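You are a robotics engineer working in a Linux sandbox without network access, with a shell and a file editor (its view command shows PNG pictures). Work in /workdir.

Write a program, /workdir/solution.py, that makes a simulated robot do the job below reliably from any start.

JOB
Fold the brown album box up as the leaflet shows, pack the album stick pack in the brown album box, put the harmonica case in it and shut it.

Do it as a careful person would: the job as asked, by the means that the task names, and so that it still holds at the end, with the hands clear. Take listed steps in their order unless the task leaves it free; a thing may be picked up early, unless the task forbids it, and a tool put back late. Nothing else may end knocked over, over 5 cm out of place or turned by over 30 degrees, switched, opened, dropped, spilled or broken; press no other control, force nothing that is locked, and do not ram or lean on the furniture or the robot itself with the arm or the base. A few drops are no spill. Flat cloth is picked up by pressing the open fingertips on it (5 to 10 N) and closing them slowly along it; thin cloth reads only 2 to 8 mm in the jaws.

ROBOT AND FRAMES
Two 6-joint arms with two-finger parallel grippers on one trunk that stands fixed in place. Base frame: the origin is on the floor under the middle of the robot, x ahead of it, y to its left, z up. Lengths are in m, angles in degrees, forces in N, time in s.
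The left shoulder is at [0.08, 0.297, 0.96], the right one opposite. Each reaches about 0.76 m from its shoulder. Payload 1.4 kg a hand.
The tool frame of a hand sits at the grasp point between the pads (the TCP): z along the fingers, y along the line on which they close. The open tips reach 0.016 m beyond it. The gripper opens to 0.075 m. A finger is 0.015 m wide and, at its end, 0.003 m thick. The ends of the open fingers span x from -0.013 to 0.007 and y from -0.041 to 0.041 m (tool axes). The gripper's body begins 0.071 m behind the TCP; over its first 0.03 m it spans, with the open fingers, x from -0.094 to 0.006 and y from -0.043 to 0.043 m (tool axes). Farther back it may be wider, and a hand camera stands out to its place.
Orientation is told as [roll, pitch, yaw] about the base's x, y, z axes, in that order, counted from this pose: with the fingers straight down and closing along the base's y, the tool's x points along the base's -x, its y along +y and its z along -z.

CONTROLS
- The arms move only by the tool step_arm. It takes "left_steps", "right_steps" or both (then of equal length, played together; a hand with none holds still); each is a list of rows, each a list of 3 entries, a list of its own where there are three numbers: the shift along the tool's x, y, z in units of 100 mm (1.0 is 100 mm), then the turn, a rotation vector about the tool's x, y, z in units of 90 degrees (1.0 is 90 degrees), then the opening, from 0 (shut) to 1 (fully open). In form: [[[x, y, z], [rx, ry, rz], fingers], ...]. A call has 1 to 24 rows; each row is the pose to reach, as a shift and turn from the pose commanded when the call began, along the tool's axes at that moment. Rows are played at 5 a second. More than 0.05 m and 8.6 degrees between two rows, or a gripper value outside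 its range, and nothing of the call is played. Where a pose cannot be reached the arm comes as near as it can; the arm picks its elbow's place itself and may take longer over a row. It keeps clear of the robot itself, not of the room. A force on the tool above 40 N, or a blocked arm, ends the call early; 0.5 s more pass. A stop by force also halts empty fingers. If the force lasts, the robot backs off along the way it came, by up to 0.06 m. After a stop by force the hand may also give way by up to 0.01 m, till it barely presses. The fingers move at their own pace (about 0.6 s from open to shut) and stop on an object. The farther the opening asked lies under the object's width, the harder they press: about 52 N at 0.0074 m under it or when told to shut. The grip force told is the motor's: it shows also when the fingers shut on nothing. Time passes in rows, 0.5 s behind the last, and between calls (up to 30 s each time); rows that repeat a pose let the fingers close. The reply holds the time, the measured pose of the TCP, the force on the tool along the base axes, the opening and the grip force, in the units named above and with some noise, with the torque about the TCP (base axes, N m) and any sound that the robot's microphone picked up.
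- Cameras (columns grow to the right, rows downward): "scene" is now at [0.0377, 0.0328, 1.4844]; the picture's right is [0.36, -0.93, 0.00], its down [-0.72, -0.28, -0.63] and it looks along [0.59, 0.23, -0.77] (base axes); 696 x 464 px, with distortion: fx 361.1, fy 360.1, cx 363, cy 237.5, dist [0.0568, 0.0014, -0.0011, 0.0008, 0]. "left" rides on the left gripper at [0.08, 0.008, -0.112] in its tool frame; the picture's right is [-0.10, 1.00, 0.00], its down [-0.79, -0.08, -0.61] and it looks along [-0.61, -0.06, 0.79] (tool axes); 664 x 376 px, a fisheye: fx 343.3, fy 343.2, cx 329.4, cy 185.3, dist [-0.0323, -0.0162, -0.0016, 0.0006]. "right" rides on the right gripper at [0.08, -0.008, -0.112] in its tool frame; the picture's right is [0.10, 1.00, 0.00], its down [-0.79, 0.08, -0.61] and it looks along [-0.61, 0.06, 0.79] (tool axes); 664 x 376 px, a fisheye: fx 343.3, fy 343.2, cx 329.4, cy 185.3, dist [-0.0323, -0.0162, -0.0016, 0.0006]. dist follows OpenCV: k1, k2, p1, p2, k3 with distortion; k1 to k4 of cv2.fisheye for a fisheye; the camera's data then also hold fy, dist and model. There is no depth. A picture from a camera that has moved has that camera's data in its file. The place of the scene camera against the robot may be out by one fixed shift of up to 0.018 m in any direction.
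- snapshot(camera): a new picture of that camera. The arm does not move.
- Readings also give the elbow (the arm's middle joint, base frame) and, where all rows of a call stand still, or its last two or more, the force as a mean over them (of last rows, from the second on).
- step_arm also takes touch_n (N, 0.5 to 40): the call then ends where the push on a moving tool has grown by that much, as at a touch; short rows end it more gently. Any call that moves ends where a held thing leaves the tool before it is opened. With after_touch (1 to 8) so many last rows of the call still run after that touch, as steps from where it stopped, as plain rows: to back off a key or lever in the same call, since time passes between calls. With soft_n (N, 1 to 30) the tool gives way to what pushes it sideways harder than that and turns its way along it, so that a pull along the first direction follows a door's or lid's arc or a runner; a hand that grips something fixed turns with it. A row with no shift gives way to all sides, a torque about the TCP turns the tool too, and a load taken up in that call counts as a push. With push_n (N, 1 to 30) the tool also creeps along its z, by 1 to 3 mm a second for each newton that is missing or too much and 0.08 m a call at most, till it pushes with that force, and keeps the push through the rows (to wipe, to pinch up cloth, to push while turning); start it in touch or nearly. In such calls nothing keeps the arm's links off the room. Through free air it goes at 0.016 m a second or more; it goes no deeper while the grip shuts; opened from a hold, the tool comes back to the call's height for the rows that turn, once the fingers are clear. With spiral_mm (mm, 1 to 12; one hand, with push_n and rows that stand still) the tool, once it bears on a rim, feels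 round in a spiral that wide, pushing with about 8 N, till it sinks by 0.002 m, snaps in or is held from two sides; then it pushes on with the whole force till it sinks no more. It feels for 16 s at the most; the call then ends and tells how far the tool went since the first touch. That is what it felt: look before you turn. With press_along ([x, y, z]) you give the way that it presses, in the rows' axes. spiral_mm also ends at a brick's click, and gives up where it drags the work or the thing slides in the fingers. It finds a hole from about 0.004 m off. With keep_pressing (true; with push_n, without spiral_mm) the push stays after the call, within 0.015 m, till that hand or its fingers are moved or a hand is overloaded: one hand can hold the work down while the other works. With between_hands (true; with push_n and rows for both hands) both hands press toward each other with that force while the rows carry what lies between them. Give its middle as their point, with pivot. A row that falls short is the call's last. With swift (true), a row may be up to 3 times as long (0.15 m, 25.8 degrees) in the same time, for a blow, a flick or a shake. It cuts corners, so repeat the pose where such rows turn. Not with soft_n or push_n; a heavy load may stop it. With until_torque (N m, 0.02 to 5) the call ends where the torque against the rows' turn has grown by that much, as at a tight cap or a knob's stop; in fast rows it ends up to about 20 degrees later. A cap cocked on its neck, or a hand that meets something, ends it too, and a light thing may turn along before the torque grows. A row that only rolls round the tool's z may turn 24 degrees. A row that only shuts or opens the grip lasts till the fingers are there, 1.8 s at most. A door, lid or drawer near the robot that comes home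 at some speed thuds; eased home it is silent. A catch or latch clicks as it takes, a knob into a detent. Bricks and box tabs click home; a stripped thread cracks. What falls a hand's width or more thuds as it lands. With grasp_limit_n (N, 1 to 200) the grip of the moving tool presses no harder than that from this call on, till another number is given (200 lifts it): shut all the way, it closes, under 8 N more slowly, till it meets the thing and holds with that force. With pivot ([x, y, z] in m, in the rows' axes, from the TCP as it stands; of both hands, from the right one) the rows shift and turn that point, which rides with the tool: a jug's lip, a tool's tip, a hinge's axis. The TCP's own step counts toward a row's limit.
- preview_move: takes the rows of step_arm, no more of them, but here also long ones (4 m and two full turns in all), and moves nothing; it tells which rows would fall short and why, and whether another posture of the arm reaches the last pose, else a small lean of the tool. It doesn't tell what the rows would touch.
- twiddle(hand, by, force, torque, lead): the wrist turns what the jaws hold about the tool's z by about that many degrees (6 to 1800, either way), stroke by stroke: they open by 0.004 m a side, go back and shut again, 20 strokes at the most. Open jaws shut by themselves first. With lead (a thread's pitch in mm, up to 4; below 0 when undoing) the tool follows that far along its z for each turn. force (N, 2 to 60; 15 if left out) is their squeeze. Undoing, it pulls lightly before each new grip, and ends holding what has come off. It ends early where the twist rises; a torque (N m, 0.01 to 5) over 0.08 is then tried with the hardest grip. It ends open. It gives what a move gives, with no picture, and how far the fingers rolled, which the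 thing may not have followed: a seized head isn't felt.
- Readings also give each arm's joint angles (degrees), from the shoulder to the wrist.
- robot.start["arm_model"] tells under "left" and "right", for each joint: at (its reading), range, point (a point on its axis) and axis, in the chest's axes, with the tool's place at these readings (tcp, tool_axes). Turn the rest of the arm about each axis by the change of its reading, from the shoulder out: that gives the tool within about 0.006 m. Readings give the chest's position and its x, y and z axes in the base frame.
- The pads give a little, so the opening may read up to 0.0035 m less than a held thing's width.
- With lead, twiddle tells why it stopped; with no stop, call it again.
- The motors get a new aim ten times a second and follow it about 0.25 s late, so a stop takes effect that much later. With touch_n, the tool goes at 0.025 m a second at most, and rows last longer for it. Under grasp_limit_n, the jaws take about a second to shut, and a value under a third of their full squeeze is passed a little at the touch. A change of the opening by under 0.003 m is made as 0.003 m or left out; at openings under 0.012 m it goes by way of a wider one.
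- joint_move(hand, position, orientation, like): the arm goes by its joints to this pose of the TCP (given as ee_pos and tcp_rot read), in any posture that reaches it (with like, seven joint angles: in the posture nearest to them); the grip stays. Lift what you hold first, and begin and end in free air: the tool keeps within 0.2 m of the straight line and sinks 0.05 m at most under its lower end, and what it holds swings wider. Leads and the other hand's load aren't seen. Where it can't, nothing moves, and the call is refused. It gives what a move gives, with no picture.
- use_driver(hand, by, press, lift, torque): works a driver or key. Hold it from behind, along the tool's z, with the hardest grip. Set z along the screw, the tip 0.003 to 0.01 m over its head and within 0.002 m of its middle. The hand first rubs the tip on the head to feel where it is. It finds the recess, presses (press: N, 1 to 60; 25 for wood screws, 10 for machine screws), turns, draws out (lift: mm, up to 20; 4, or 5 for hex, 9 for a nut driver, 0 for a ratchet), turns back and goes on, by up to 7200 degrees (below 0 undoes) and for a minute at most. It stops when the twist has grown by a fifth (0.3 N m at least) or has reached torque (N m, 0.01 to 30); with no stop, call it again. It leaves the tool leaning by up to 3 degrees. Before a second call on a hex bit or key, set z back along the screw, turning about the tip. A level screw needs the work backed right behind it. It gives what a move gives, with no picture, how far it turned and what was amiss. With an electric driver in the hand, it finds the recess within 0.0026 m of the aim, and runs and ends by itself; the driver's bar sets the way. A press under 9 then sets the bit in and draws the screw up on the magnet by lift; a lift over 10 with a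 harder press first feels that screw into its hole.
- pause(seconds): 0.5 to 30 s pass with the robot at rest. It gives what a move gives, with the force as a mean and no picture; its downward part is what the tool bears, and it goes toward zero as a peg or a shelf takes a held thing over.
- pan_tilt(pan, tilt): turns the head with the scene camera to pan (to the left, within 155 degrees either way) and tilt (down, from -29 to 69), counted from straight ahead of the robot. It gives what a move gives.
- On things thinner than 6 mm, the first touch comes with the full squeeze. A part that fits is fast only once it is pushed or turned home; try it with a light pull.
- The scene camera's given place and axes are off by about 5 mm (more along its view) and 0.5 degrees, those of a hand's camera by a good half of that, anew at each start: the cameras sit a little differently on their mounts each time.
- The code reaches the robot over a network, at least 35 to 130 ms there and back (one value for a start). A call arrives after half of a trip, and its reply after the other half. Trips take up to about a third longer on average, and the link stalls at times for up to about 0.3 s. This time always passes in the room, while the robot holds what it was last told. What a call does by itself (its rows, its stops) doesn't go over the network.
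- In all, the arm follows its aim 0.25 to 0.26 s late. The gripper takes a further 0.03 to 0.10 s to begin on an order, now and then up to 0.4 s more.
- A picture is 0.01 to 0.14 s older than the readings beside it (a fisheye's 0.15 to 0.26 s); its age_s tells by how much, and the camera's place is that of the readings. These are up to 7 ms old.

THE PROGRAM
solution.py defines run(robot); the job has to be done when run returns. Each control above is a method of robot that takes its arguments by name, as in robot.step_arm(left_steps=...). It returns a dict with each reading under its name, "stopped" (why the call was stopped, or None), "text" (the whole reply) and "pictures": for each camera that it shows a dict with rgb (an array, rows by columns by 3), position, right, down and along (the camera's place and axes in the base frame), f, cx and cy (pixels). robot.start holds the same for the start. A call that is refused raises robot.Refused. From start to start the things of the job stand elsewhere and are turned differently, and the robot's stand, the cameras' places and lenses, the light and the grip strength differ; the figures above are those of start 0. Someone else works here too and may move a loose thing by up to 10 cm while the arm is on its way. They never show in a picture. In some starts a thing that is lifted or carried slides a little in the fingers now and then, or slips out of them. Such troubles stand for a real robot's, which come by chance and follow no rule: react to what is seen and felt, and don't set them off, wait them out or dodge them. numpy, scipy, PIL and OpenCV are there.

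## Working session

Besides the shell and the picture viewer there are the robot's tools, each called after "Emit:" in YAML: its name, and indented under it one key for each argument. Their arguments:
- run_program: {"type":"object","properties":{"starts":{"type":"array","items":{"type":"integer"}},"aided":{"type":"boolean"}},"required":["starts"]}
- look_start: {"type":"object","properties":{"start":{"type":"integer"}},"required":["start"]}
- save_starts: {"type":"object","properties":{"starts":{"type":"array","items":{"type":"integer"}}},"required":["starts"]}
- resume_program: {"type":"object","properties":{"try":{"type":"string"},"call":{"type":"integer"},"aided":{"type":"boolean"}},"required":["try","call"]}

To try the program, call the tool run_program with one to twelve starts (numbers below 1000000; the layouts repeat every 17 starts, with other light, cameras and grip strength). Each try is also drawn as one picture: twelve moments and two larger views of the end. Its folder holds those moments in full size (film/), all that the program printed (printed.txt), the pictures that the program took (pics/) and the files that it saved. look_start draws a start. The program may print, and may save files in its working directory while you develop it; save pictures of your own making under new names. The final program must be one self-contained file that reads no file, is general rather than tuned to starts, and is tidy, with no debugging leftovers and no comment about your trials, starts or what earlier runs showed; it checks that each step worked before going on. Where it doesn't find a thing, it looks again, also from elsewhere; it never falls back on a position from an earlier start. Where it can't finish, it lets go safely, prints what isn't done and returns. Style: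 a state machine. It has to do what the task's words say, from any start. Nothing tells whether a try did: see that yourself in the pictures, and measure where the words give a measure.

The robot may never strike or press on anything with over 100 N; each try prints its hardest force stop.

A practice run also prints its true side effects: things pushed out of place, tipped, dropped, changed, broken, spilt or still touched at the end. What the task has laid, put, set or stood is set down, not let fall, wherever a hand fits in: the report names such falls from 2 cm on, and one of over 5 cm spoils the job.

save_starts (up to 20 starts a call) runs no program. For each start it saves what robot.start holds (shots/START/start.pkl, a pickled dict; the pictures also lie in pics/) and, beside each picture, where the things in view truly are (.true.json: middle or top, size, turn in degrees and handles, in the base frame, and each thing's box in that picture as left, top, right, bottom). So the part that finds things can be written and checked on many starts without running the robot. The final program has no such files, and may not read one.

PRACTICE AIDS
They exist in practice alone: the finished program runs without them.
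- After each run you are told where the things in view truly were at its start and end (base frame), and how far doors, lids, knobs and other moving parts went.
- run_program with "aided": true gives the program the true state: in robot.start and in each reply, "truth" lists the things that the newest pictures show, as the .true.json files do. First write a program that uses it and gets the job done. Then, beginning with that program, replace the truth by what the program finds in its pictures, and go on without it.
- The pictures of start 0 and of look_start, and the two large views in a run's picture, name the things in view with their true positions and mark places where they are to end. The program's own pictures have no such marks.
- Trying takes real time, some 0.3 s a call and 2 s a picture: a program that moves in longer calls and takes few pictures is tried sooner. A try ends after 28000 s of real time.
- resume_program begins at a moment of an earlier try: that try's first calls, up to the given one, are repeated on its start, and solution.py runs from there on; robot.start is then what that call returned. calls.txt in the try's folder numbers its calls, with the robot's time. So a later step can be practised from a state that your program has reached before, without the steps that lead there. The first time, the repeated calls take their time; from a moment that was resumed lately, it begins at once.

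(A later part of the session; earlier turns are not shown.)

```bash
cd /workdir/dev; grep -n "berth\|Item(" src/35_find.py; grep -n -A6 "^def facing" src/10_geom.py; cat > e1.py <<'E'
from ed import *
edit('55_strokes.py',
("        self.cost += abs(along) / 10\n", "        self.cost += abs(along) / 10 + 99 * (flip * lean > 10)       # else the hand's body would sit on the wall\n"),
("""self.under(193, 30),
                self.under(193, 54), self.under(62, 25), self.behind(90, 12, 75), self.tip((-43, 93), -33, WIDE)] \\
            + self.duet""", """self.under(193, 30),
                self.under(193, 68), self.under(50, 28), self.behind(90, 12, 75), self.tip((-43, 93), -33, WIDE)] \\
            + self.duet"""),
("self.tip((228, 3), -50), self.under", "self.tip((220, 3), -50), self.under"),
)
cut('55_strokes.py', "    def lift(self, arm, slope):", "        for fold, along, force in ((12, 75, 2)", '''    def pry(self, arm):
        """Feels for the table beyond the lid's end, and slides under that end just clear of it, lest the tips jam."""
        for place in ((234, 18), (224, 10)):
            arm.rig.follow({arm: self.tip(place, -50)}, 0.012)
        arm.glide(self.tip((220, 0), -50, press=1), speed=0.02, dwell=1)
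        floor = self.measure(arm, -3)[1]
        for _ in range(3):
            out = min(self.measure(arm, -3)[0], 218)
            if arm.glide(self.tip((out, floor + 0.5), -50), self.tip((193, floor + 1), -50, inward=1), speed=0.02):
                break
        arm.rig.follow({arm: self.tip((192, 12), -50, inward=1)}, 0.008, speed=0.03)
        arm.lead = np.zeros(3)

    def lift(self, arm, slope):
        """Lifts the lid till its end clears the hand's body, and slides down to its root; yields whether each move went."""
        if slope < 10:
            self.pry(arm)
        else:
            yield arm.glide(self.under(240, slope - 8), self.under(190, slope - 8))
        yield arm.glide(*[self.under(190, angle, 1.2) for angle in np.linspace(max(slope, 10), 68, 6)], speed=0.06)
        yield arm.glide(self.under(100, 58))

    def sweep(self, arm, back, lid):
        """Stands the back wall up before it bends the lid, as else the wings would run into the ears."""
        if back + lid <= 62:
            yield from self.lift(arm, back + 0.75 * lid)
        yield arm.glide(self.under(62, 25), self.under(46, 22))
        for angle in (40, 55, 70, 80, 90):
            yield arm.rig.follow({arm: self.under(45, angle - 2, 4)}, 0.012, speed=0.04)
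        arm.lead, lid = np.zeros(3), max(lid, 8)
        yield arm.glide(self.behind(90, lid, 12, 3.5), speed=0.04)
''')
edit('50_strokes.py',
('''    def take(self, arm):
        arm.glide(self.pose(0, 32, 40), self.pose(0, 32), dwell=1)
        arm.glide(self.pose(0), dwell=4, grasp_limit_n=200)

    def leave(self, arm):
        arm.glide(self.pose(0, 28), dwell=2)
        arm.glide(self.pose(0, 28, 55))
''', '''    def sliding(self, heading):
        return self.pose(0)

    def take(self, arm):
        arm.glide(self.pose(0, 32, 40), self.pose(0, 32), dwell=1)
        arm.glide(self.pose(0), dwell=4, grasp_limit_n=200)

    def leave(self, arm):
        arm.glide(self.pose(0, 28), dwell=2)
        arm.glide(self.pose(0, 28, 55))


class Dragger:
    """Presses the open fingertips on the base, to slide a box that has no wall within reach."""

    WAYS = (range(0, 360, 30), (0, 15, 30))

    def __init__(self, frames, heading, lean):
        self.at, self.R, self.cost = on_card(frames, 0, 0, THICK), frames[0][0] @ facing(heading, lean), lean / 5

    @property
    def outline(self):
        return [self.pose(85), self.pose(0, -EZ * 6)]

    def pose(self, up, push=(0, 0, 0)):
        return Pose(self.at + EZ * up / 1000, self.R, FULL_OPEN, push=push)

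    def sliding(self, heading):
        return self.pose(0, 2 * heading - EZ * 6)

    def take(self, arm):
        arm.glide(self.pose(60), self.pose(10))
        arm.glide(self.pose(0, -EZ * 6), speed=0.02)

    def leave(self, arm):
        arm.glide(self.pose(0), self.pose(70))
'''))
cut('65_bench.py', "    def slide_box(self, route):", "    def route_for(", '''    def grip_for(self, route):
        """A way to hold the box that takes it far along a route, and for how many of its stops; None if there is none."""
        for kind, choices in ((WallHolder, [self.walls()]), (Dragger, [])):
            role = Role(ROOT, kind, *choices, *kind.WAYS)
            for cast in list(role.strokes):
                above = kind(self.belief.frames(), *cast[0][1]).outline[0]
                if self.leeway(above.tcp, above.R, above.width) < 0:
                    del role.strokes[cast]
            for count in range(len(route), 1, -1) if role.strokes else ():
                rating, ((hand, way),) = role.best(self.site, route[:count])
                if rating > 4:
                    return kind, hand, way, count
        return None

    def slide_box(self, route, kind, hand, way, count):
        """Slides the box along a route, as far as one grip takes it."""
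        arm = self.call_on(hand)
        grip = self.get_ready(arm, kind, way)
        if np.linalg.norm((self.belief.box - route[0]) * (1, 1, 3)) > 25:
            return
        grip.take(arm)
        stops = route[:count] + np.linspace(self.belief.box - route[0], 0, count)
        grips = [kind(CARD.frames(stop, self.belief.angles()), *way) for stop in stops[1:]]
        arm.glide(*[grip.sliding(unit(step * (1, 1, 1e-9))) for grip, step in zip(grips, np.diff(stops, axis=0))],
                  speed=0.1, spin=30, dwell=2)
        grips[-1].leave(arm)
        self.belief.reset(self.belief.part["box"], stops[-1], (5, 5, 4))
        self.touched()
        self.get_ready(arm, kind, way)

''')
cut('65_bench.py', "    def make_room(self, steps):", '        raise Trouble("there is no place', '''    def make_room(self, steps):
        """Slides the box, if need be, till the first of the steps can be done; gives each role's arm and way."""
        for tried in range(7):
            rating, cast = steps[0].best(self.site, [self.belief.box])
            rating, grip = min(rating, max(self.site.footing(self.belief.box[None])[0] * 1000 + 12, 1)), None
            if rating <= 0 or rating < 7 and self.walls() and tried < 3:
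                if self.loose and not tried:
                    self.spot_items(self.loose, self.rig.view("scene"))
                route, promised = self.route_for(steps)
                grip = promised >= max(rating + 4, 3) and self.grip_for(route)
            if grip:
                self.slide_box(route, *grip)
            elif rating > 0:
                self.call_on(*[hand for hand, _ in cast])
                return [(self.arms[hand], way) for hand, way in cast]
            else:
                break
''')
edit('60_plan.py',
('''    def sequel(self, site, box, kept):
        """The best way for the first hand's second role."""
        rated = self.duets[1].ratings(site, [box])
        return max((cast for cast in rated if cast[1] == kept), key=lambda cast: rated[cast].min())[0][1]
''','''    def sequels(self, site, box, kept):
        """The ways for the first hand's second role, the best first."""
        rated = self.duets[1].ratings(site, [box])
        return [cast[0][1] for cast in sorted(rated, key=lambda cast: -rated[cast].min()) if cast[1] == kept]
'''))
edit('55_strokes.py', ("        other.glide(presser.pose(8))\n", ""))
edit('70_job.py',
('''        presser = Presser(self.belief.frames(), *self.steps["front"].sequel(self.site, self.belief.box, ("right", way)))
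        self.travel(holder, presser.pose(45))
        roller.lock(arm, holder, presser)
''','''        for sequel in self.steps["front"].sequels(self.site, self.belief.box, ("right", way))[:4]:
            presser = Presser(self.belief.frames(), *sequel)
            if self.travel(holder, presser.pose(45)) and holder.glide(presser.pose(8)):
                break
            self.park(holder)
        else:
            raise Setback
        roller.lock(arm, holder, presser)
'''),
('"sides": ("fold the sides up", 28)', '"sides": ("fold the sides up", 40)'),
('flap", 28)', 'flap", 40)'),
)
cut('70_job.py', "    def seam(self, attempt):", "        self.locked = list(LOCKED)", '''    def seam(self, attempt):
        if self.rig.clicks < 2:
            self.park_both()
            guesses = [((45, 60, 85), (25, 50, 80)), ((30, 50, 80), (0, 10, 25)), ((0, 3, 30), (0, 1, 10))] \\
                + [((80, 89, 92), (83, 90, 96))] * bool(self.pressings)
            self.tell_apart(None, [dict(front=front, top=roll, inner=roll, back=(0, 6, 20)) for front, roll in guesses])
            if self.angle("front") < 84 or self.angle("top") + self.angle("inner") < 160:
                self.rig.clicks = 0
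                self.touched(**{ear: (20, self.angle(ear), 105) for ear in EARS[:2]})
                return "front"
            if self.pressings < 3:
                return "front"
        self.touched(back=(0, 5, 20))
''')
E
python3 e1.py; sed -n '/def seam/,/# -- packing/p' src/70_job.py
```

```text
193:    def __init__(self, name, size, colour, berth):
194:        self.name, self.dimensions, self.colour, self.berth = name, np.array(size), np.array(colour), berth
239:    return [Item("album stick pack", (0.085, 0.05, 0.018), [(1.1, -1.1, 0), (3.7, -7.4, 3.7)], -38),
240:            Item("harmonica case", (0.108, 0.036, 0.023), [(-1.4, 0, 1.4)], 40)]
71:def facing(heading, lean=0, roll=0):
72-    """Tool axes with the fingers down, leaning forward by this much, and rolled about them."""
73-    return rot(EZ * heading) @ rot(-EY * lean) @ rot(EZ * roll) @ DOWN
74-
75-
76-class Camera:
77-    """A lens at a place; the rows of `axes` are the picture's right, down and along."""
    def seam(self, attempt):
        if self.rig.clicks < 2:
            self.park_both()
            guesses = [((45, 60, 85), (25, 50, 80)), ((30, 50, 80), (0, 10, 25)), ((0, 3, 30), (0, 1, 10))] \
                + [((80, 89, 92), (83, 90, 96))] * bool(self.pressings)
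            self.tell_apart(None, [dict(front=front, top=roll, inner=roll, back=(0, 6, 20)) for front, roll in guesses])
            if self.angle("front") < 84 or self.angle("top") + self.angle("inner") < 160:
                self.rig.clicks = 0
                self.touched(**{ear: (20, self.angle(ear), 105) for ear in EARS[:2]})
                return "front"
            if self.pressings < 3:
                return "front"
        self.touched(back=(0, 5, 20))
        self.locked = list(LOCKED)
        self.belief.reset([self.belief.slot(crease) for crease in LOCKED], list(LOCKED.values()), 0.05)
        return "ears"

    # -- packing
```

```bash
cd /workdir/dev; grep -n -A3 "^def unit" src/10_geom.py; cat > e1.py <<'E'
from ed import *
edit('55_strokes.py',
('''        yield arm.glide(self.under(62, 25), self.under(46, 22))
        for angle in (40, 55, 70, 80, 90):
            yield arm.rig.follow({arm: self.under(45, angle - 2, 4)}, 0.012, speed=0.04)
''','''        root = np.clip(52 - lid, 4, 25)
        yield arm.glide(self.under(64, root + 2), self.under(45, root), speed=0.05)
        for angle in np.linspace(root + 14, 88, 5):
            yield arm.rig.follow({arm: self.under(45, angle, 4)}, 0.012, speed=0.04)
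'''))
edit('65_bench.py',
('''        arm.glide(*[grip.sliding(unit(step * (1, 1, 1e-9))) for grip, step in zip(grips, np.diff(stops, axis=0))],
                  speed=0.1, spin=30, dwell=2)
''','''        arm.glide(*[grip.sliding(unit((stops[-1] - stops[0]) * (1, 1, 0))) for grip in grips], speed=0.1, spin=30, dwell=2)
'''))
edit('35_find.py', ("3.7)], -38)", "3.7)], -31)"), ("1.4)], 40)]", "1.4)], 39)]"))
cut('70_job.py', "    def seam(self, attempt):", "        self.locked = list(LOCKED)", '''    def seam(self, attempt):
        clicked = self.rig.clicks >= 2
        self.touched(back=(0, 5, 20))
        if not (clicked and self.glance(self.arms["right"], 0.04, 6)):
            self.park_both()
            guesses = [((45, 60, 85), (25, 50, 80)), ((30, 50, 80), (0, 10, 25)), ((0, 3, 30), (0, 1, 10))] \\
                + [((80, 89, 92), (83, 90, 96))] * bool(self.pressings or clicked)
            self.tell_apart(None, [dict(front=front, top=roll, inner=roll, back=(0, 6, 20))
                                   for front, roll in guesses[::-1 if clicked else 1]])
            if self.angle("front") < 84 or not clicked and self.angle("top") + self.angle("inner") < 160:
                self.rig.clicks = 0
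                self.touched(**{ear: (20, self.angle(ear), 105) for ear in EARS[:2]})
                return "front"
            if not clicked and self.pressings < 3:
                return "front"
''')
E
python3 e1.py; python3 embed.py 078_38:491 078_38:531 078_38:575 078_37:513 078_39:518 078_44:527 078_30:559 078_41:173; ./mk.sh st.py; sh mockall.sh 2>&1 | tail -40
```

```text
25:def unit(v):
26-    v = np.asarray(v, float)
27-    return v / (np.linalg.norm(v, axis=-1, keepdims=True) + 1e-12)
28-
078_start38 491 128868
078_start38 531 128929
078_start38 575 128925
078_start37 513 150033
078_start39 518 142128
078_start44 527 171931
078_start30 559 147305
078_start41 173 70896
Stopped, as there is no place for the box where the hands can work on it. Not done: roll the front w
0 756 0 27: s18 f1 25 25 20 9 13 24 8 23 24 17 19 25 19 8 11 
1 768 0 27: s18 f2 14 25 18 8 18 25 14 23 25 13 17 25 17 19 21 
2 798 0 22: s20 f0 25 21 25 7 25 9 17 25 23 16 19 19 19 14 8 
3 832 0 27: s20 f1 25 20 23 6 13 16 18 24 23 24 20 14 20 12 17 
4 799 0 24: s18 f1 25 22 24 5 22 17 19 22 23 18 17 20 17 8 11 
5 830 0 28: s22 f1 25 19 25 9 17 16 18 24 23 19 19 18 19 14 16 
6 765 0 26: s18 f0 13 21 25 10 25 18 5 24 23 17 12 25 12 9 15 
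7 347 0 22: s4 f0 14 12 25 16 19 19 
8 790 0 22: s20 f0 25 13 22 9 25 9 22 24 23 10 18 22 18 10 19 
9 780 0 25: s18 f2 17 12 20 9 17 25 8 23 25 16 20 25 20 9 9 
10 734 0 27: s16 f0 14 15 22 16 25 14 10 24 22 15 18 25 18 9 24 
11 773 0 26: s20 f1 25 20 20 9 20 25 10 24 24 15 19 25 19 18 18 
12 781 0 24: s18 f0 25 20 24 8 25 12 16 24 23 15 17 25 17 12 12 
13 747 0 22: s18 f0 25 10 19 9 19 25 13 22 22 16 19 25 19 8 14 
14 807 0 25: s18 f1 19 19 25 10 16 11 10 24 24 11 19 20 19 10 16 
15 834 0 25: s20 f1 25 17 25 9 12 14 15 24 23 23 18 15 18 8 9 
16 755 0 29: s18 f0 13 11 25 13 25 17 7 24 24 19 13 25 13 8 18 
```

```bash
cd /workdir/dev; wc -l src/*.py dbg.py; cat src/60_plan.py
```

```text
   183 src/10_geom.py
   147 src/20_card.py
   309 src/30_est.py
   240 src/35_find.py
   223 src/40_arm.py
   254 src/50_strokes.py
   435 src/55_strokes.py
   216 src/60_plan.py
   218 src/65_bench.py
   410 src/70_job.py
   151 dbg.py
  2786 total


# ---------------------------------------------------------------- where the box must lie and how the hands get there

def hand_balls(p, R, width):
    """Middles and radii of balls that fill the hand at one or many poses; the first two are its fingertips."""
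    w = width / 2
    balls = np.array([(x, s * y, z, r) for x, y, z, r in (
        (0, w + 0.002, 0.009, 0.007), (-0.035, w + 0.004, -0.03, 0.012), (-0.07, 0.025, -0.09, 0.03),
        (-0.015, 0.025, -0.09, 0.028)) for s in (1, -1)] + [(0.08, 0, -0.12, 0.032), (-0.044, 0, -0.17, 0.05)])
    return p[..., None, :] + balls[:, :3] @ np.swapaxes(R, -1, -2), balls[:, 3]


def turned(points, angles):
    """The points, turned about the vertical by each of the angles."""
    c, s = (f(angles).reshape(-1, *[1] * (points.ndim - 1)) for f in (cos, sin))
    x, y, z = np.moveaxis(points, -1, 0)
    return np.stack([c * x - s * y, s * x + c * y, z + 0 * c], -1)


def placed(poses, boxes):
    """The places and axes of the tool at these poses, when they are turned and shifted by each of `boxes`."""
    p = turned(np.array([pose.tcp for pose in poses]), boxes[:, 2]) + boxes[:, None] * (0.001, 0.001, 0)
    return p, np.swapaxes(turned(np.array([pose.R.T for pose in poses]), boxes[:, 2]), -1, -2)


class Site:
    """The table, the leaflet that stands on it and the robot's own platform."""

    AMPLE = 25      # mm or degrees of room, more than which is no better

    def __init__(self, table, leaflet):
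        self.table, self.leaflet = table, leaflet

    def clearance(self, points):
        x, y, z = np.moveaxis(self.leaflet.local(points), -1, 0)
        leaflet = np.max([0.451 * z - 0.892 * x, 0.976 * (x - 0.193) + 0.217 * z, abs(y) - 0.21, z - 0.265], 0)
        return np.minimum(leaflet, np.maximum(points[..., 0] - PLATFORM[1][0], points[..., 2] - PLATFORM[1][2]))

    def inside_edge(self, points):
        return (TABLE_SIZE / 2 - abs(self.table.local(points)[..., :2])).min(-1)

    def footing(self, boxes):
        """How far the box's base is from the table's edge at each of these places."""
        base = turned(rectangle(2 * HALF_X, 2 * HALF_Y) / 1000, boxes[:, 2]) + boxes[:, None] * (0.001, 0.001, 0)
        return self.inside_edge(base).min(1)

    def room(self, hand, poses, boxes=((0, 0, 0),)):
        """The least room that an arm has at these poses, with the box at each of these places."""
        boxes, least = np.array(boxes, float), self.AMPLE
        for pose in poses:
            sent = [pose, pose.but(at=pose.at + pose.push / 250)] if np.linalg.norm(pose.push) > 5 else [pose]
            p, R = placed(sent, boxes)
            middles, radii = hand_balls(p, R, pose.width)
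            clear = self.clearance(middles[:, 0]) - radii
            clear[:, 4:] = np.minimum(clear[:, 4:], (middles[:, 0, 4:, 2] - TABLE - radii[4:]) * 2)
            if len(sent) > 1:
                clear = np.minimum(clear, np.maximum(*(middles[:, 1] - PLATFORM[1])[..., ::2].T).T - radii + 0.01)
            if pose.push[2] < 0:
                clear[:, :2] = np.minimum(clear[:, :2], self.inside_edge(middles[:, 0, :2]))
            least = np.minimum(least, np.minimum(joint_room(hand, p, R).min(1), clear.min(1) * 1000))
        return least


class Role:
    """A hand's part in a step, with all the ways in which it can be played."""

    def __init__(self, hands, kind, *choices):
        frames = CARD.frames((0, 0, 0), {"side L": 85, "side R": 85})
        self.strokes = {((hand, way),): kind(frames, *way) for hand, way in product(hands, product(*choices))}
        self.chart = None

    def ratings(self, site, boxes):
        """For each cast of hands and ways, how well it goes with the box lying at each of these places."""
        rated = {}
        for cast, stroke in self.strokes.items():
            room = site.room(cast[0][0], stroke.outline, boxes)
            rated[cast] = room - stroke.cost * np.clip(room / 20, 0, 0.7)
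        return rated

    def shun(self, arm, way):
        """Makes a way that did not work less likely to be chosen again."""
        stroke = self.strokes[(arm.hand, way), ]
        stroke.cost, self.chart = min(stroke.cost + 8, 19), None

    def best(self, site, boxes):
        """The rating and the cast that do best with the box at all of these places."""
        return max(((rating.min(), cast) for cast, rating in self.ratings(site, boxes).items()), key=lambda r: r[0])


class Duet(Role):
    """Two roles that are played together, by ways in which the hands keep clear of each other."""

    # The balls round each wrist that the robot keeps apart.
    WRIST = np.array([(-0.043, 0, -0.1), (-0.044, 0, -0.17), (0.08, 0, -0.12)]), np.array([0.055, 0.078, 0.032])

    def __init__(self, first, second):
        self.roles, self.chart = (first, second), None
        count = len(next(iter(first.strokes.values())).duet)        # the first may join in for the last poses only
        self.poses = {cast: stroke.duet[-count:] for role in self.roles for cast, stroke in role.strokes.items()}
        gaps = [self.gaps(*([[balls(pose) for pose in self.poses[cast]] for cast in role.strokes] for role in self.roles))
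                for balls in (self.hand, self.wrist)]
        self.room = dict(zip(product(first.strokes, second.strokes), np.minimum(*gaps).ravel()))

    @staticmethod
    def hand(pose):
        return np.c_[hand_balls(pose.tcp, pose.R, pose.width)]

    def wrist(self, pose):
        return np.c_[pose.tcp + pose.push / 400 + self.WRIST[0] @ pose.R.T, self.WRIST[1]]

    @staticmethod
    def gaps(first, second):
        a, b = np.array(first)[:, None, :, :, None], np.array(second)[None, :, :, None]
        return (np.linalg.norm((a - b)[..., :3], axis=-1) - (a + b)[..., 3]).min((2, 3, 4)) * 1000

    def ratings(self, site, boxes):
        boxes, rated = np.array(boxes, float), {}
        first, second = (role.ratings(site, boxes) for role in self.roles)
        for (a, b), room in self.room.items():
            if room > 5:
                rating = np.minimum(np.minimum(first[a], second[b]), room)
                fit = rating > 0
                if fit.any():
                    rating[fit] = np.minimum(rating[fit], self.elbow_room(a, b, boxes[fit]))
                rated[a + b] = rating + (first[a] + second[b]).clip(0) * (rating > 0) / 40
        return rated

    def elbow_room(self, first, second, boxes):
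        """How far the two arms keep from each other in these casts, with the box at each of these places."""
        a, b = (limb_points(cast[0][0], *placed(self.poses[cast], boxes)) for cast in (first, second))
        return np.linalg.norm(a[:, :, :, None] - b[:, :, None], axis=-1).min((1, 2, 3)) * 1000 - 110


class Relay(Role):
    """Two duets in a row, through which the second hand keeps to its way."""

    def __init__(self, first, then, throughout):
        self.duets, self.chart = (Duet(first, throughout), Duet(then, throughout)), None

    def ratings(self, site, boxes):
        first, then = (duet.ratings(site, boxes) for duet in self.duets)
        sequels = {}
        for (_, kept), rating in then.items():
            sequels[kept] = np.maximum(sequels.get(kept, rating), rating)
        return {cast: np.minimum(rating, sequels[cast[1]]) + (rating + sequels[cast[1]]).clip(0) / 80
                for cast, rating in first.items() if cast[1] in sequels}

    def sequels(self, site, box, kept):
        """The ways for the first hand's second role, the best first."""
        rated = self.duets[1].ratings(site, [box])
        return [cast[0][1] for cast in sorted(rated, key=lambda cast: -rated[cast].min()) if cast[1] == kept]


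class Planner:
    """Chooses places for the box from which as many steps as possible can be done."""

    def __init__(self, site, box):
        self.site = site
        boxes = np.array(list(product(np.arange(280, 620, 20.0), np.arange(-120, 320, 20.0),
                                      box[2] + np.arange(-54, 55, 6))))
        self.boxes = boxes[self.fit(boxes, CARD.frames((0, 0, 0), dict.fromkeys(CREASES[:3] + ["side L", "side R"], 90)),
                                    []) > 0]

    def fit(self, boxes, frames, items):
        """How far the card is, in mm, from the things on the table and from tipping off it."""
        chart, corners = Chart((0, 0), 0.45, 0.003), np.vstack(CARD.slabs(frames))
        apart = cv2.distanceTransform(1 - chart.fill(CARD.slabs(frames)).astype(np.uint8), cv2.DIST_L2, 5) * chart.cell
        foot = [(x, y, 0) for x in (0, 0.06, 0.12, 0.19) for y in np.linspace(-0.21, 0.21, 15)]
        things = np.vstack([self.site.leaflet.world(foot)] + [item.corners()[::2] for item in items])
        shift = boxes[:, None] * (0.001, 0.001, 0)
        local = np.einsum("nki,nji->nkj", things - shift, turned(np.eye(3), boxes[:, 2]))
        clear = sample(apart, local[..., :2] / chart.cell + chart.count).min(1)
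        nearest = (turned(corners, boxes[:, 2]) + shift)[..., 0].min(1) - 0.05
        return np.min([clear, self.site.footing(boxes), nearest], 0) * 1000

    def chart(self, role):
        if role.chart is None:
            role.chart = np.max(list(role.ratings(self.site, self.boxes).values()), 0)
        return role.chart

    def route(self, steps, box, angles, items):
        """A way to slide the box to the place that is best for these steps, and how well the first goes there."""
        frames, scale = CARD.frames((0, 0, 0), angles), (1, 1, 3.3)
        fit = self.fit(self.boxes, frames, items)
        least = min(self.fit(np.array([box]), frames, items)[0] - 2, 4)

        def line(a, b):
            return np.linspace(a, b, 2 + int(np.linalg.norm((b - a) * scale) / 20))

        def is_free(a, b):
            return self.fit(line(a, b), frames, items).min() >= least

        free = fit > 6
        boxes, value = np.vstack([self.boxes[free], box]), 0
        apart = cdist(boxes * scale, boxes * scale).astype(np.float32)
        for step in steps[::-1]:
            rating = self.chart(step)[free]
            worth = np.interp(rating, (0, 8, 18), (-150, -8, 0)) + value
            value = np.maximum(worth, (worth - 15 - apart[:-1, :-1] / 15).max(1, initial=-1e6))
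        links = np.where(apart < 36, apart + 0.01, 0)
        links[-1] = links[:, -1] = 0
        for i in np.argsort(apart[-1, :-1])[:30]:
            links[-1, i] = (apart[-1, i] + 0.01) * is_free(box, boxes[i])
        lengths, before = dijkstra(csr_matrix(links), indices=len(boxes) - 1, return_predecessors=True)
        worth = worth + np.minimum(fit[free], 24) / 4 - lengths[:-1] / 15
        if not np.isfinite(worth).any():
            return [box], -1
        chain = [np.argmax(worth)]
        while before[chain[-1]] >= 0:
            chain.append(before[chain[-1]])
        promised, way = rating[chain[0]], [box]
        while len(chain) > 1:
            k = next((k for k, i in enumerate(chain[:-1]) if is_free(way[-1], boxes[i])), len(chain) - 2)
            way, chain = way + list(line(way[-1], boxes[chain[k]])[1:]), chain[:k + 1]
        return way, promised
```

```bash
cd /workdir/dev; cat src/70_job.py
```

```text
# ---------------------------------------------------------------- the job

EARS = ("front ear L", "front ear R", "back ear L", "back ear R")
LOCKED = {"front": 89.4, "top": 85, "inner": 94, "side L": 89.3, "side R": 89.3, "front ear L": 89.6, "front ear R": 89.6}


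class Job(Bench):
    """The states of the job. Each does one piece of work, looks at what came of it and names the next state."""

    # What is left to do in each state, and how often it may be entered.
    STATES = {
        "survey": ("find the blank and the items", 1),
        "calibrate": ("measure the hands against the blank", 1),
        "sides": ("fold the sides up", 40),
        "ears": ("turn the ears in", 20),
        "front": ("roll the front wall over the ears and lock it", 8),
        "seam": ("make sure that the front wall is locked", 12),
        "pack": ("pack the items", 16),
        "fetch": ("draw an item nearer", 8),
        "wings": ("fold the lid's wings and flap", 40),
        "lid": ("bring the lid over", 5),
        "tuck": ("tuck the flap in and press the lid shut", 10),
        "check": ("make sure that the lid stays shut", 6),
    }

    AFTER_SETBACK = {"front": "seam", "lid": "check", "tuck": "check"}

    def __init__(self, robot):
        super().__init__(robot)
        self.goals = {}         # how far each crease is to be overbent next time
        self.ironed = dict.fromkeys(CREASES, 0)
        self.pressings = 0      # how often the front wall was pressed to lock it
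        self.cast = None        # the arms that shut the lid, and their ways
        self.steps = {}
        flips, leans = (1, -1), (0, 10, -10, 20, -20)
        for crease in ("side L", "side R"):
            self.steps[crease] = Role(ROOT, Folder, [crease], (0, 25, -25), flips, leans)
        for crease in EARS:
            self.steps[crease] = Role(ROOT, EarTurner, [crease], flips, (0, 15, 30))
        self.steps["front"] = Relay(Role(["left"], Pitcher, *Pitcher.WAYS), Role(["left"], Presser, *Presser.WAYS),
                                    Role(["right"], Roller, *Roller.WAYS))
        for crease, along in (("wing R", -15), ("wing L", 15), ("flap", 0)):
            self.steps[crease] = Role(ROOT, Folder, [crease], [along], flips, leans)
        self.steps["lid"] = Duet(Role(["left"], Closer, *Closer.WAYS), Role(["right"], Tucker, *Tucker.WAYS))

    def ahead(self, step):
        """This step and the next few that are still to be done."""
        later = list(self.steps)[list(self.steps).index(step) + 1:]
        return [self.steps[name] for name in [step] + [n for n in later if n not in CREASES or self.angle(n) < 75][:6]]

    # -- finding things

    def survey(self, attempt):
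        self.park_both()
        belief, chart = self.belief, Chart(WORKSPACE, 0.75, 0.005)
        blank = Chart((0, 0), 0.37, 0.005).fill(CARD.slabs(CARD.frames((0, 0, 0), {})), 0.02)
        for view in self.head_views():
            footing, _ = chart.search(chart.warp(belief.camera(view)[0], view.card), blank, 180)
            belief.reset(belief.part["box"], [*footing.place[:2] * 1000, footing.turn], (30, 30, 5))
            x, cov, share = belief.fit_card(view, belief.x, (5, 3, 3))
            if share > 0.55:
                belief.x, belief.cov, self.overview = x, cov, view
                if self.map_table():
                    return "calibrate"
        raise Trouble("the blank, the items and the leaflet are not all to be seen")

    def map_table(self):
        """Reads the table, the leaflet and the items from the head's picture."""
        camera, items = self.belief.camera(self.overview)[0], packing_list()
        table, leaflet = find_table_and_leaflet(self.overview, camera, self.belief.frames())
        if table is None or not all(item.find(self.overview, camera, table) for item in items):
            return False
        self.site, self.loose = Site(table, leaflet), items
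        return True

    def calibrate(self, attempt):
        for hand in ("right", "left"):
            arm, seen = self.call_on(hand), 0
            for place, lean, roll, bank in (((-10, 30, 150), 10, 0, 0), ((-30, -20, 110), 20, 70, 10),
                                            ((-20, 60, 120), 0, -70, -10), ((-10, -40, 90), 30, -20, 0)):
                at = on_card(self.belief.frames(), *place)
                away = (at - ROOT[hand]) * (1, 1, 0)
                at += unit(away) * (np.clip(np.linalg.norm(away), 0.3, 0.47) - np.linalg.norm(away))
                pose = Pose(at, rot(unit(away) * bank) @ facing(bearing(away), lean, roll), FULL_OPEN)
                if self.site.room(hand, [pose])[0] > 5:
                    self.travel(arm, pose)
                    view = self.rig.view(hand)
                    if not seen:
                        self.belief.fit_fingers(view)
                    seen += locate(self.belief, view, span=0.06, turn=8)
            if not seen:
                raise Trouble(f"the {hand} hand's camera does not find the blank")
        self.belief.reset(self.belief.part["jitter"], 0, Belief.JITTER)
        self.map_table()
        self.planner, self.overview = Planner(self.site, self.belief.box), None
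        return "sides"

    def sight(self, item, arm, pose):
        """Measures an item with a hand's camera; tells whether it lay where it was thought to."""
        before = item.footing
        self.travel(arm, pose)
        if self.spot_items([item], self.rig.view(arm.hand)):
            turn = wrap(item.footing.turn - before.turn, 180)
            item.footing = Footing(item.footing.place, before.turn + turn)
            return np.linalg.norm(item.footing.place - before.place) < 0.02 and abs(turn) < 12
        self.park_both()
        if not any(self.spot_items([item], view) for view in self.head_views()):
            raise Trouble(f"the {item.name} is not to be seen")
        return False

    # -- folding

    def fold(self, crease, overbend):
        """Gives a short panel the one stroke that suits how far up it stands."""
        (arm, way), = self.make_room(self.ahead(crease))
        stroke, angle = self.get_ready(arm, Folder, way), self.angle(crease)
        under = [stroke.toe((stroke.length + 8, up), stroke.scooping_tilt(angle), 50) for up in (0, 50)]
        if angle >= 42:
            goal = stroke.iron(arm, angle, self.goals.get(crease, overbend))
            self.touched(**{crease: (angle - 8, 75, 110)})
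        elif stroke.edge_height(angle) > 12 and self.site.room(arm.hand, under)[0] > 2:
            stroke.scoop(arm, angle)
            self.touched(**{crease: (0, 54, 75)})
        else:
            stroke.lift(arm, angle)
            self.touched(**{crease: (0, angle + 12, 55)})
        self.get_ready(arm, Folder, way)
        if angle >= 42:
            self.goals[crease] = min(goal + np.clip(1.6 * (88 - self.angle(crease)), 4, 12), 172)
        if angle < 65 and self.angle(crease) < angle + 2:
            self.steps[crease].shun(arm, way)
        self.ironed[crease] += angle >= 65

    def stands(self, crease, least):
        """Whether a panel is far enough up; a little less will do for each time that it has been gone over."""
        return self.angle(crease) >= least - 3 * self.ironed[crease] and crease not in self.unsure

    def sides(self, attempt):
        low = [side for side in ("side L", "side R") if not self.stands(side, 84)]
        if not low:
            return "ears"
        self.fold(max(low, key=lambda side: (self.angle(side) > 8, self.steps[side].best(self.site, [self.belief.box])[0])),
                  145)
        return "sides"

    def ears(self, attempt):
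        for crease in EARS:
            least, overbend = (79, 148) if crease.startswith("front") else (83, 158)
            if (self.angle(crease) < least or crease in self.unsure) and self.goals.get(crease, 0) < 180:
                if crease.startswith("back") and not self.locked and self.route_for(self.ahead(crease))[1] < 6:
                    continue        # there is room for this ear only once the front is folded
                (arm, way), = self.make_room(self.ahead(crease))
                self.look(arm, EarTurner(self.belief.frames(), *way).vantage(self.angle(crease)))
                if self.angle(crease) >= least:
                    return "ears"
                goal = min(self.goals.get(crease, overbend), 166)
                EarTurner(self.belief.frames(), *way).swing(arm, self.angle(crease), goal)
                self.touched(**{crease: (0, 85, 110)})
                self.look(arm, EarTurner(self.belief.frames(), *way).vantage(85))
                self.goals[crease] = self.goals.get(crease, overbend) + 9 * (self.angle(crease) > 65)
                return "ears"
        return "pack" if self.locked else "front"

    def front(self, attempt):
        (holder, grip), (arm, way) = self.make_room(self.ahead("front"))
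        self.park(holder)
        roller = self.get_ready(arm, Roller, way)
        self.travel(arm, roller.pose((170, 170), 0, -30, 0))
        hold, roller = self.get_ready(holder, Pitcher, grip), Roller(self.belief.frames(), *way)
        if self.angle("front") < 30 and min(self.angle(ear) for ear in EARS[:2]) < 70:
            return "ears"
        hold.hinge = np.clip(max(78.3 + 56.7 * cos(self.angle(ear)) for ear in EARS[2:]), HALF_Y, 131)  # ears prop it up
        hold.take(holder)
        planned = roller.origin
        if not roller.roll(arm, holder, hold, self.angle("front"), self.angle("top") + self.angle("inner")):
            raise Setback
        hold.origin = holder.here().at - (hold.pose(0).at - hold.origin)
        hold.leave(holder)
        self.belief.reset(self.belief.part["box"], self.belief.box + (roller.origin - planned) * (1000, 1000, 0), (5, 5, 3))
        self.belief.x = self.belief.bent(self.belief.x, LOCKED)
        for sequel in self.steps["front"].sequels(self.site, self.belief.box, ("right", way))[:4]:
            presser = Presser(self.belief.frames(), *sequel)
            if self.travel(holder, presser.pose(45)) and holder.glide(presser.pose(8)):
                break
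            self.park(holder)
        else:
            raise Setback
        roller.lock(arm, holder, presser)
        self.pressings += 1
        self.park(holder)
        self.travel(arm, roller.vantage())
        return "seam"

    def seam(self, attempt):
        clicked = self.rig.clicks >= 2
        self.touched(back=(0, 5, 20))
        if not (clicked and self.glance(self.arms["right"], 0.04, 6)):
            self.park_both()
            guesses = [((45, 60, 85), (25, 50, 80)), ((30, 50, 80), (0, 10, 25)), ((0, 3, 30), (0, 1, 10))] \
                + [((80, 89, 92), (83, 90, 96))] * bool(self.pressings or clicked)
            self.tell_apart(None, [dict(front=front, top=roll, inner=roll, back=(0, 6, 20))
                                   for front, roll in guesses[::-1 if clicked else 1]])
            if self.angle("front") < 84 or not clicked and self.angle("top") + self.angle("inner") < 160:
                self.rig.clicks = 0
                self.touched(**{ear: (20, self.angle(ear), 105) for ear in EARS[:2]})
                return "front"
            if not clicked and self.pressings < 3:
                return "front"
        self.locked = list(LOCKED)
        self.belief.reset([self.belief.slot(crease) for crease in LOCKED], list(LOCKED.values()), 0.05)
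        return "ears"

    # -- packing

    def grasps(self, item, hand, lean):
        """The room that a hand with this lean has at an item, and the footing from which it has the most."""
        packer, rated = Packer(self.belief.frames(), item, 0, lean), []
        for turn in (0, 180):
            footing = Footing(item.footing.place, item.footing.turn + turn)
            low = packer.pose(footing, 0, 16)
            rated.append((min(self.site.room(hand, [low, packer.pose(footing, 60, 16), packer.vantage(footing)])[0],
                              self.leeway(low.tcp, low.R, low.width, item) + 4), footing))
        return max(rated, key=lambda r: r[0])

    def carrying_room(self, hand, way):
        """The room that a hand has all the way from an item to its berth, less what that way costs."""
        packer = Packer(self.belief.frames(), *way)
        room, footing = self.grasps(packer.item, hand, packer.lean)
        poses = packer.outline + packer.way(hand, footing, self.obstacles(packer.item))
        room = min(room + 6, self.site.room(hand, poses)[0])
        return room - packer.cost * np.clip(room / 20, 0, 0.7)

    def is_in_box(self, item):
        corners = (item.corners() - on_card(self.belief.frames(), 0, 0, 0)) @ self.belief.frames()[0][0]
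        return (abs(corners).max(0)[:2] < (0.09, 0.072)).all()

    def pack(self, attempt):
        if not self.loose:
            return "wings"
        item = self.loose[0]
        role = Role(ROOT, Packer, [item], *Packer.WAYS)
        role.strokes = {cast: packer for cast, packer in role.strokes.items()
                        if self.grasps(item, cast[0][0], packer.lean)[0] > 6}
        if not role.strokes or self.planner.chart(role).max() < 6:
            return "fetch"
        self.make_room([role] + self.ahead("wing R"))
        room, hand, way = max(((self.carrying_room(hand, way), hand, way) for (hand, way), in role.strokes),
                              key=lambda r: r[0])
        if room < 1:
            return "fetch"
        arm = self.call_on(hand)
        packer = self.get_ready(arm, Packer, way)
        item.footing = self.grasps(item, hand, packer.lean)[1]
        if not self.sight(item, arm, packer.vantage(item.footing)):
            return "pack"
        self.watcher = None
        set_down = packer.take(arm) and packer.carry(arm, self.obstacles(item))
        if set_down:
            item.footing = packer.berth
        packer.release(arm)
        self.sight(item, arm, packer.vantage(item.footing))
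        if set_down and self.is_in_box(item):
            self.loose.remove(item)
        self.touched()
        return "pack"

    def fetch(self, attempt):
        item, rated = self.loose[0], []
        if self.is_in_box(item):
            self.loose.remove(item)
            return "pack"
        for hand, (lean, roll) in product(ROOT, Puller.WAYS):
            puller, start = Puller(hand, item, lean, roll), item.footing.place
            low = puller.pose(start, press=4)
            room = min(self.site.room(hand, [low, puller.pose(start, 35)])[0], self.leeway(low.tcp, low.R, 0, item))
            if room > 2:
                goal, worth = self.clear_spot(puller)
                rated.append((worth + 6 * min(room, 10) - lean / 4, puller, goal))
        if not rated:
            raise Trouble(f"the {item.name} is out of reach")
        _, puller, goal = max(rated, key=lambda r: r[0])
        arm, start = self.call_on(puller.hand), item.footing.place
        outlook = ROOT[arm.hand] + unit((start - ROOT[arm.hand]) * (1, 1, 0)) * min(
            np.linalg.norm((start - ROOT[arm.hand])[:2]) - 0.04, 0.56)
        pose = Pose((*outlook[:2], TABLE + 0.11), facing(bearing(start - ROOT[arm.hand]), 25), FULL_OPEN)
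        if self.sight(item, arm, pose):
            self.travel(arm, puller.pose(item.footing.place, 35))
            puller.draw(arm, goal)
            item.footing = Footing(goal, item.footing.turn)
            self.sight(item, arm, Pose(goal + EZ * 0.11, facing(bearing(goal - ROOT[arm.hand]), 10), FULL_OPEN))
        return "pack"

    def clear_spot(self, puller):
        """The best place to which an item can be drawn, and its worth."""
        item, root, things = puller.item, ROOT[puller.hand], self.obstacles(puller.item)[:, :2]
        start, rim = item.footing.place, item.top()[::2] - item.footing.place
        goals = start + [(*polar(r, a), 0) for r in np.arange(0.04, 0.3, 0.025) for a in range(0, 360, 15)]
        reach, apart = np.linalg.norm((goals - root)[:, :2], axis=1), cKDTree(things)
        clear = apart.query((np.linspace(start, goals, 9)[:, :, None] + rim)[..., :2])[0].min(-1)
        clear = np.minimum(clear, self.site.clearance(np.linspace(start, goals, 9)) - 0.06)
        worth = 1000 * (np.minimum(clear[-1], 0.045) * 3 + np.minimum(self.site.inside_edge(goals), 0.1) * 2
                        - np.maximum(abs(reach - 0.41) - 0.05, 0) - np.linalg.norm(goals - start, axis=1) / 10)
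        worth -= 1000 * ((clear.min(0) < np.minimum(clear[0] - 0.003, 0.015)) | (self.site.inside_edge(goals) < 0.05))
        for i in np.argsort(-worth)[:70]:
            way = [puller.pose(place) for place in np.linspace(start, goals[i], 8)[1:]]
            if self.site.room(puller.hand, [puller.pose(goals[i], up) for up in (0, 50)])[0] > 4 \
                    and min(self.leeway(pose.tcp, pose.R, 0, item) for pose in way) > 8:
                return goals[i], worth[i]
        return start, -1000

    # -- shutting

    def wings(self, attempt):
        for crease, least in (("wing R", 42), ("wing L", 42), ("flap", 38), ("wing L", 88), ("wing R", 88)):
            if not self.stands(crease, least):
                self.fold(crease, 164)
                return "wings"
        return "lid"

    def lid_angles(self):
        return [self.angle(crease) for crease in ("back", "lid", "flap")]

    def watch_lid(self, total, flap):
        """Measures the lid, which should stand at about these angles, from where the tucking hand is."""
        arm, way = self.cast[1]
        self.belief.reset(self.belief.slot("back"), 89, 1.5)
        self.touched(lid=(total - 103, total - 89, total - 75), flap=flap)
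        if not self.glance(arm):
            arm.glide(Tucker(self.belief.frames(), *way).aside(0.03))
            self.glance(arm)
        return Tucker(self.belief.frames(), *way)

    def lid(self, attempt):
        (closer, reach), (arm, way) = self.cast = self.make_room(self.ahead("lid"))
        self.park(closer)
        tucker, start = self.get_ready(arm, Tucker, way), self.lid_angles()[:2]
        lid = self.get_ready(closer, Closer, reach) if sum(start) < 35 else Closer(self.belief.frames(), *reach)
        self.travel(closer, lid.entry(*start))
        tucker.hold_down(arm)
        taken = arm.here().at
        misses = 0
        for went in lid.sweep(closer, *start):
            misses += not went
            if misses > 2 or (abs(arm.here().at - taken) > (0.025, 0.025, 0.012)).any():
                raise Setback
        lid.origin = lid.origin + (arm.here().at - taken) * (1, 1, 0)
        if not lid.settle(closer):
            lid.leave(closer)
            raise Setback
        arm.glide(tucker.hold(press=2), tucker.pose((15, 66), 0, -40, 0), tucker.pose((45, 85), 0, -45, 0), tucker.aside())
        return "tuck"

    def tuck(self, attempt):
        (closer, reach), (arm, _) = self.cast
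        for _ in range(2):
            tucker = self.watch_lid(Closer.AJAR, (30, min(self.angle("flap"), 60), 75))
            lid, (back, fold, flap) = Closer(self.belief.frames(), *reach), self.lid_angles()
            if self.unsure:
                break
            lid.bear(closer, back + fold)
            for _ in range(2):
                self.rig.follow({closer: lid.astride(lid.AJAR)}, 0.012)
                closer.lead = closer.lead * EZ
            if abs(back + fold - lid.AJAR) < 5:
                break
        if not self.unsure:
            tucker.bend(arm, closer, back, lid.AJAR, flap)
            tucker = self.watch_lid(156, (85, 95, 105))
            tucker.lower(arm, closer)
            tucker.press(arm)
            if not self.is_shut(arm, ((88, 60, 55),)):
                return "tuck"
        lid.leave(closer)
        self.let_go()
        return "check"

    def is_shut(self, arm, other_ways):
        """Whether the lid is down, rather than standing in one of these other ways."""
        self.tell_apart(arm, [dict(back=(back - 12, back, min(back + 12, 91)), lid=(lid - 15, lid, lid + 15),
                                   flap=(15, flap, 95)) for back, lid, flap in ((89, 85, 87), *other_ways)])
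        return sum(self.lid_angles()[:2]) > 172

    def check(self, attempt):
        self.rig.call("pause", seconds=10)
        sprung = ((89, 55, 55), (62, 52, 55), (40, 60, 55), (50, 20, 55), (25, 15, 55), (5, 15, 55))
        return "done" if self.is_shut(None, sprung) else "lid"

    def work(self, state="survey"):
        entered = dict.fromkeys(self.STATES, 0)
        try:
            while state != "done":
                if entered[state] == self.STATES[state][1]:
                    raise Trouble("it did not come right in several tries")
                entered[state] += 1
                try:
                    state = getattr(self, state)(entered[state] - 1)
                except Setback:
                    self.let_go()
                    state = self.AFTER_SETBACK.get(state, state)
            print("The box is folded, packed and shut.")
        except (Trouble, self.rig.robot.Refused) as trouble:
            left = [task for task, _ in list(self.STATES.values())[list(self.STATES).index(state):]]
            print(f"Stopped, as {trouble}. Not done: {'; '.join(left)}.")
            self.let_go()


def run(robot):
    Job(robot).work()
```

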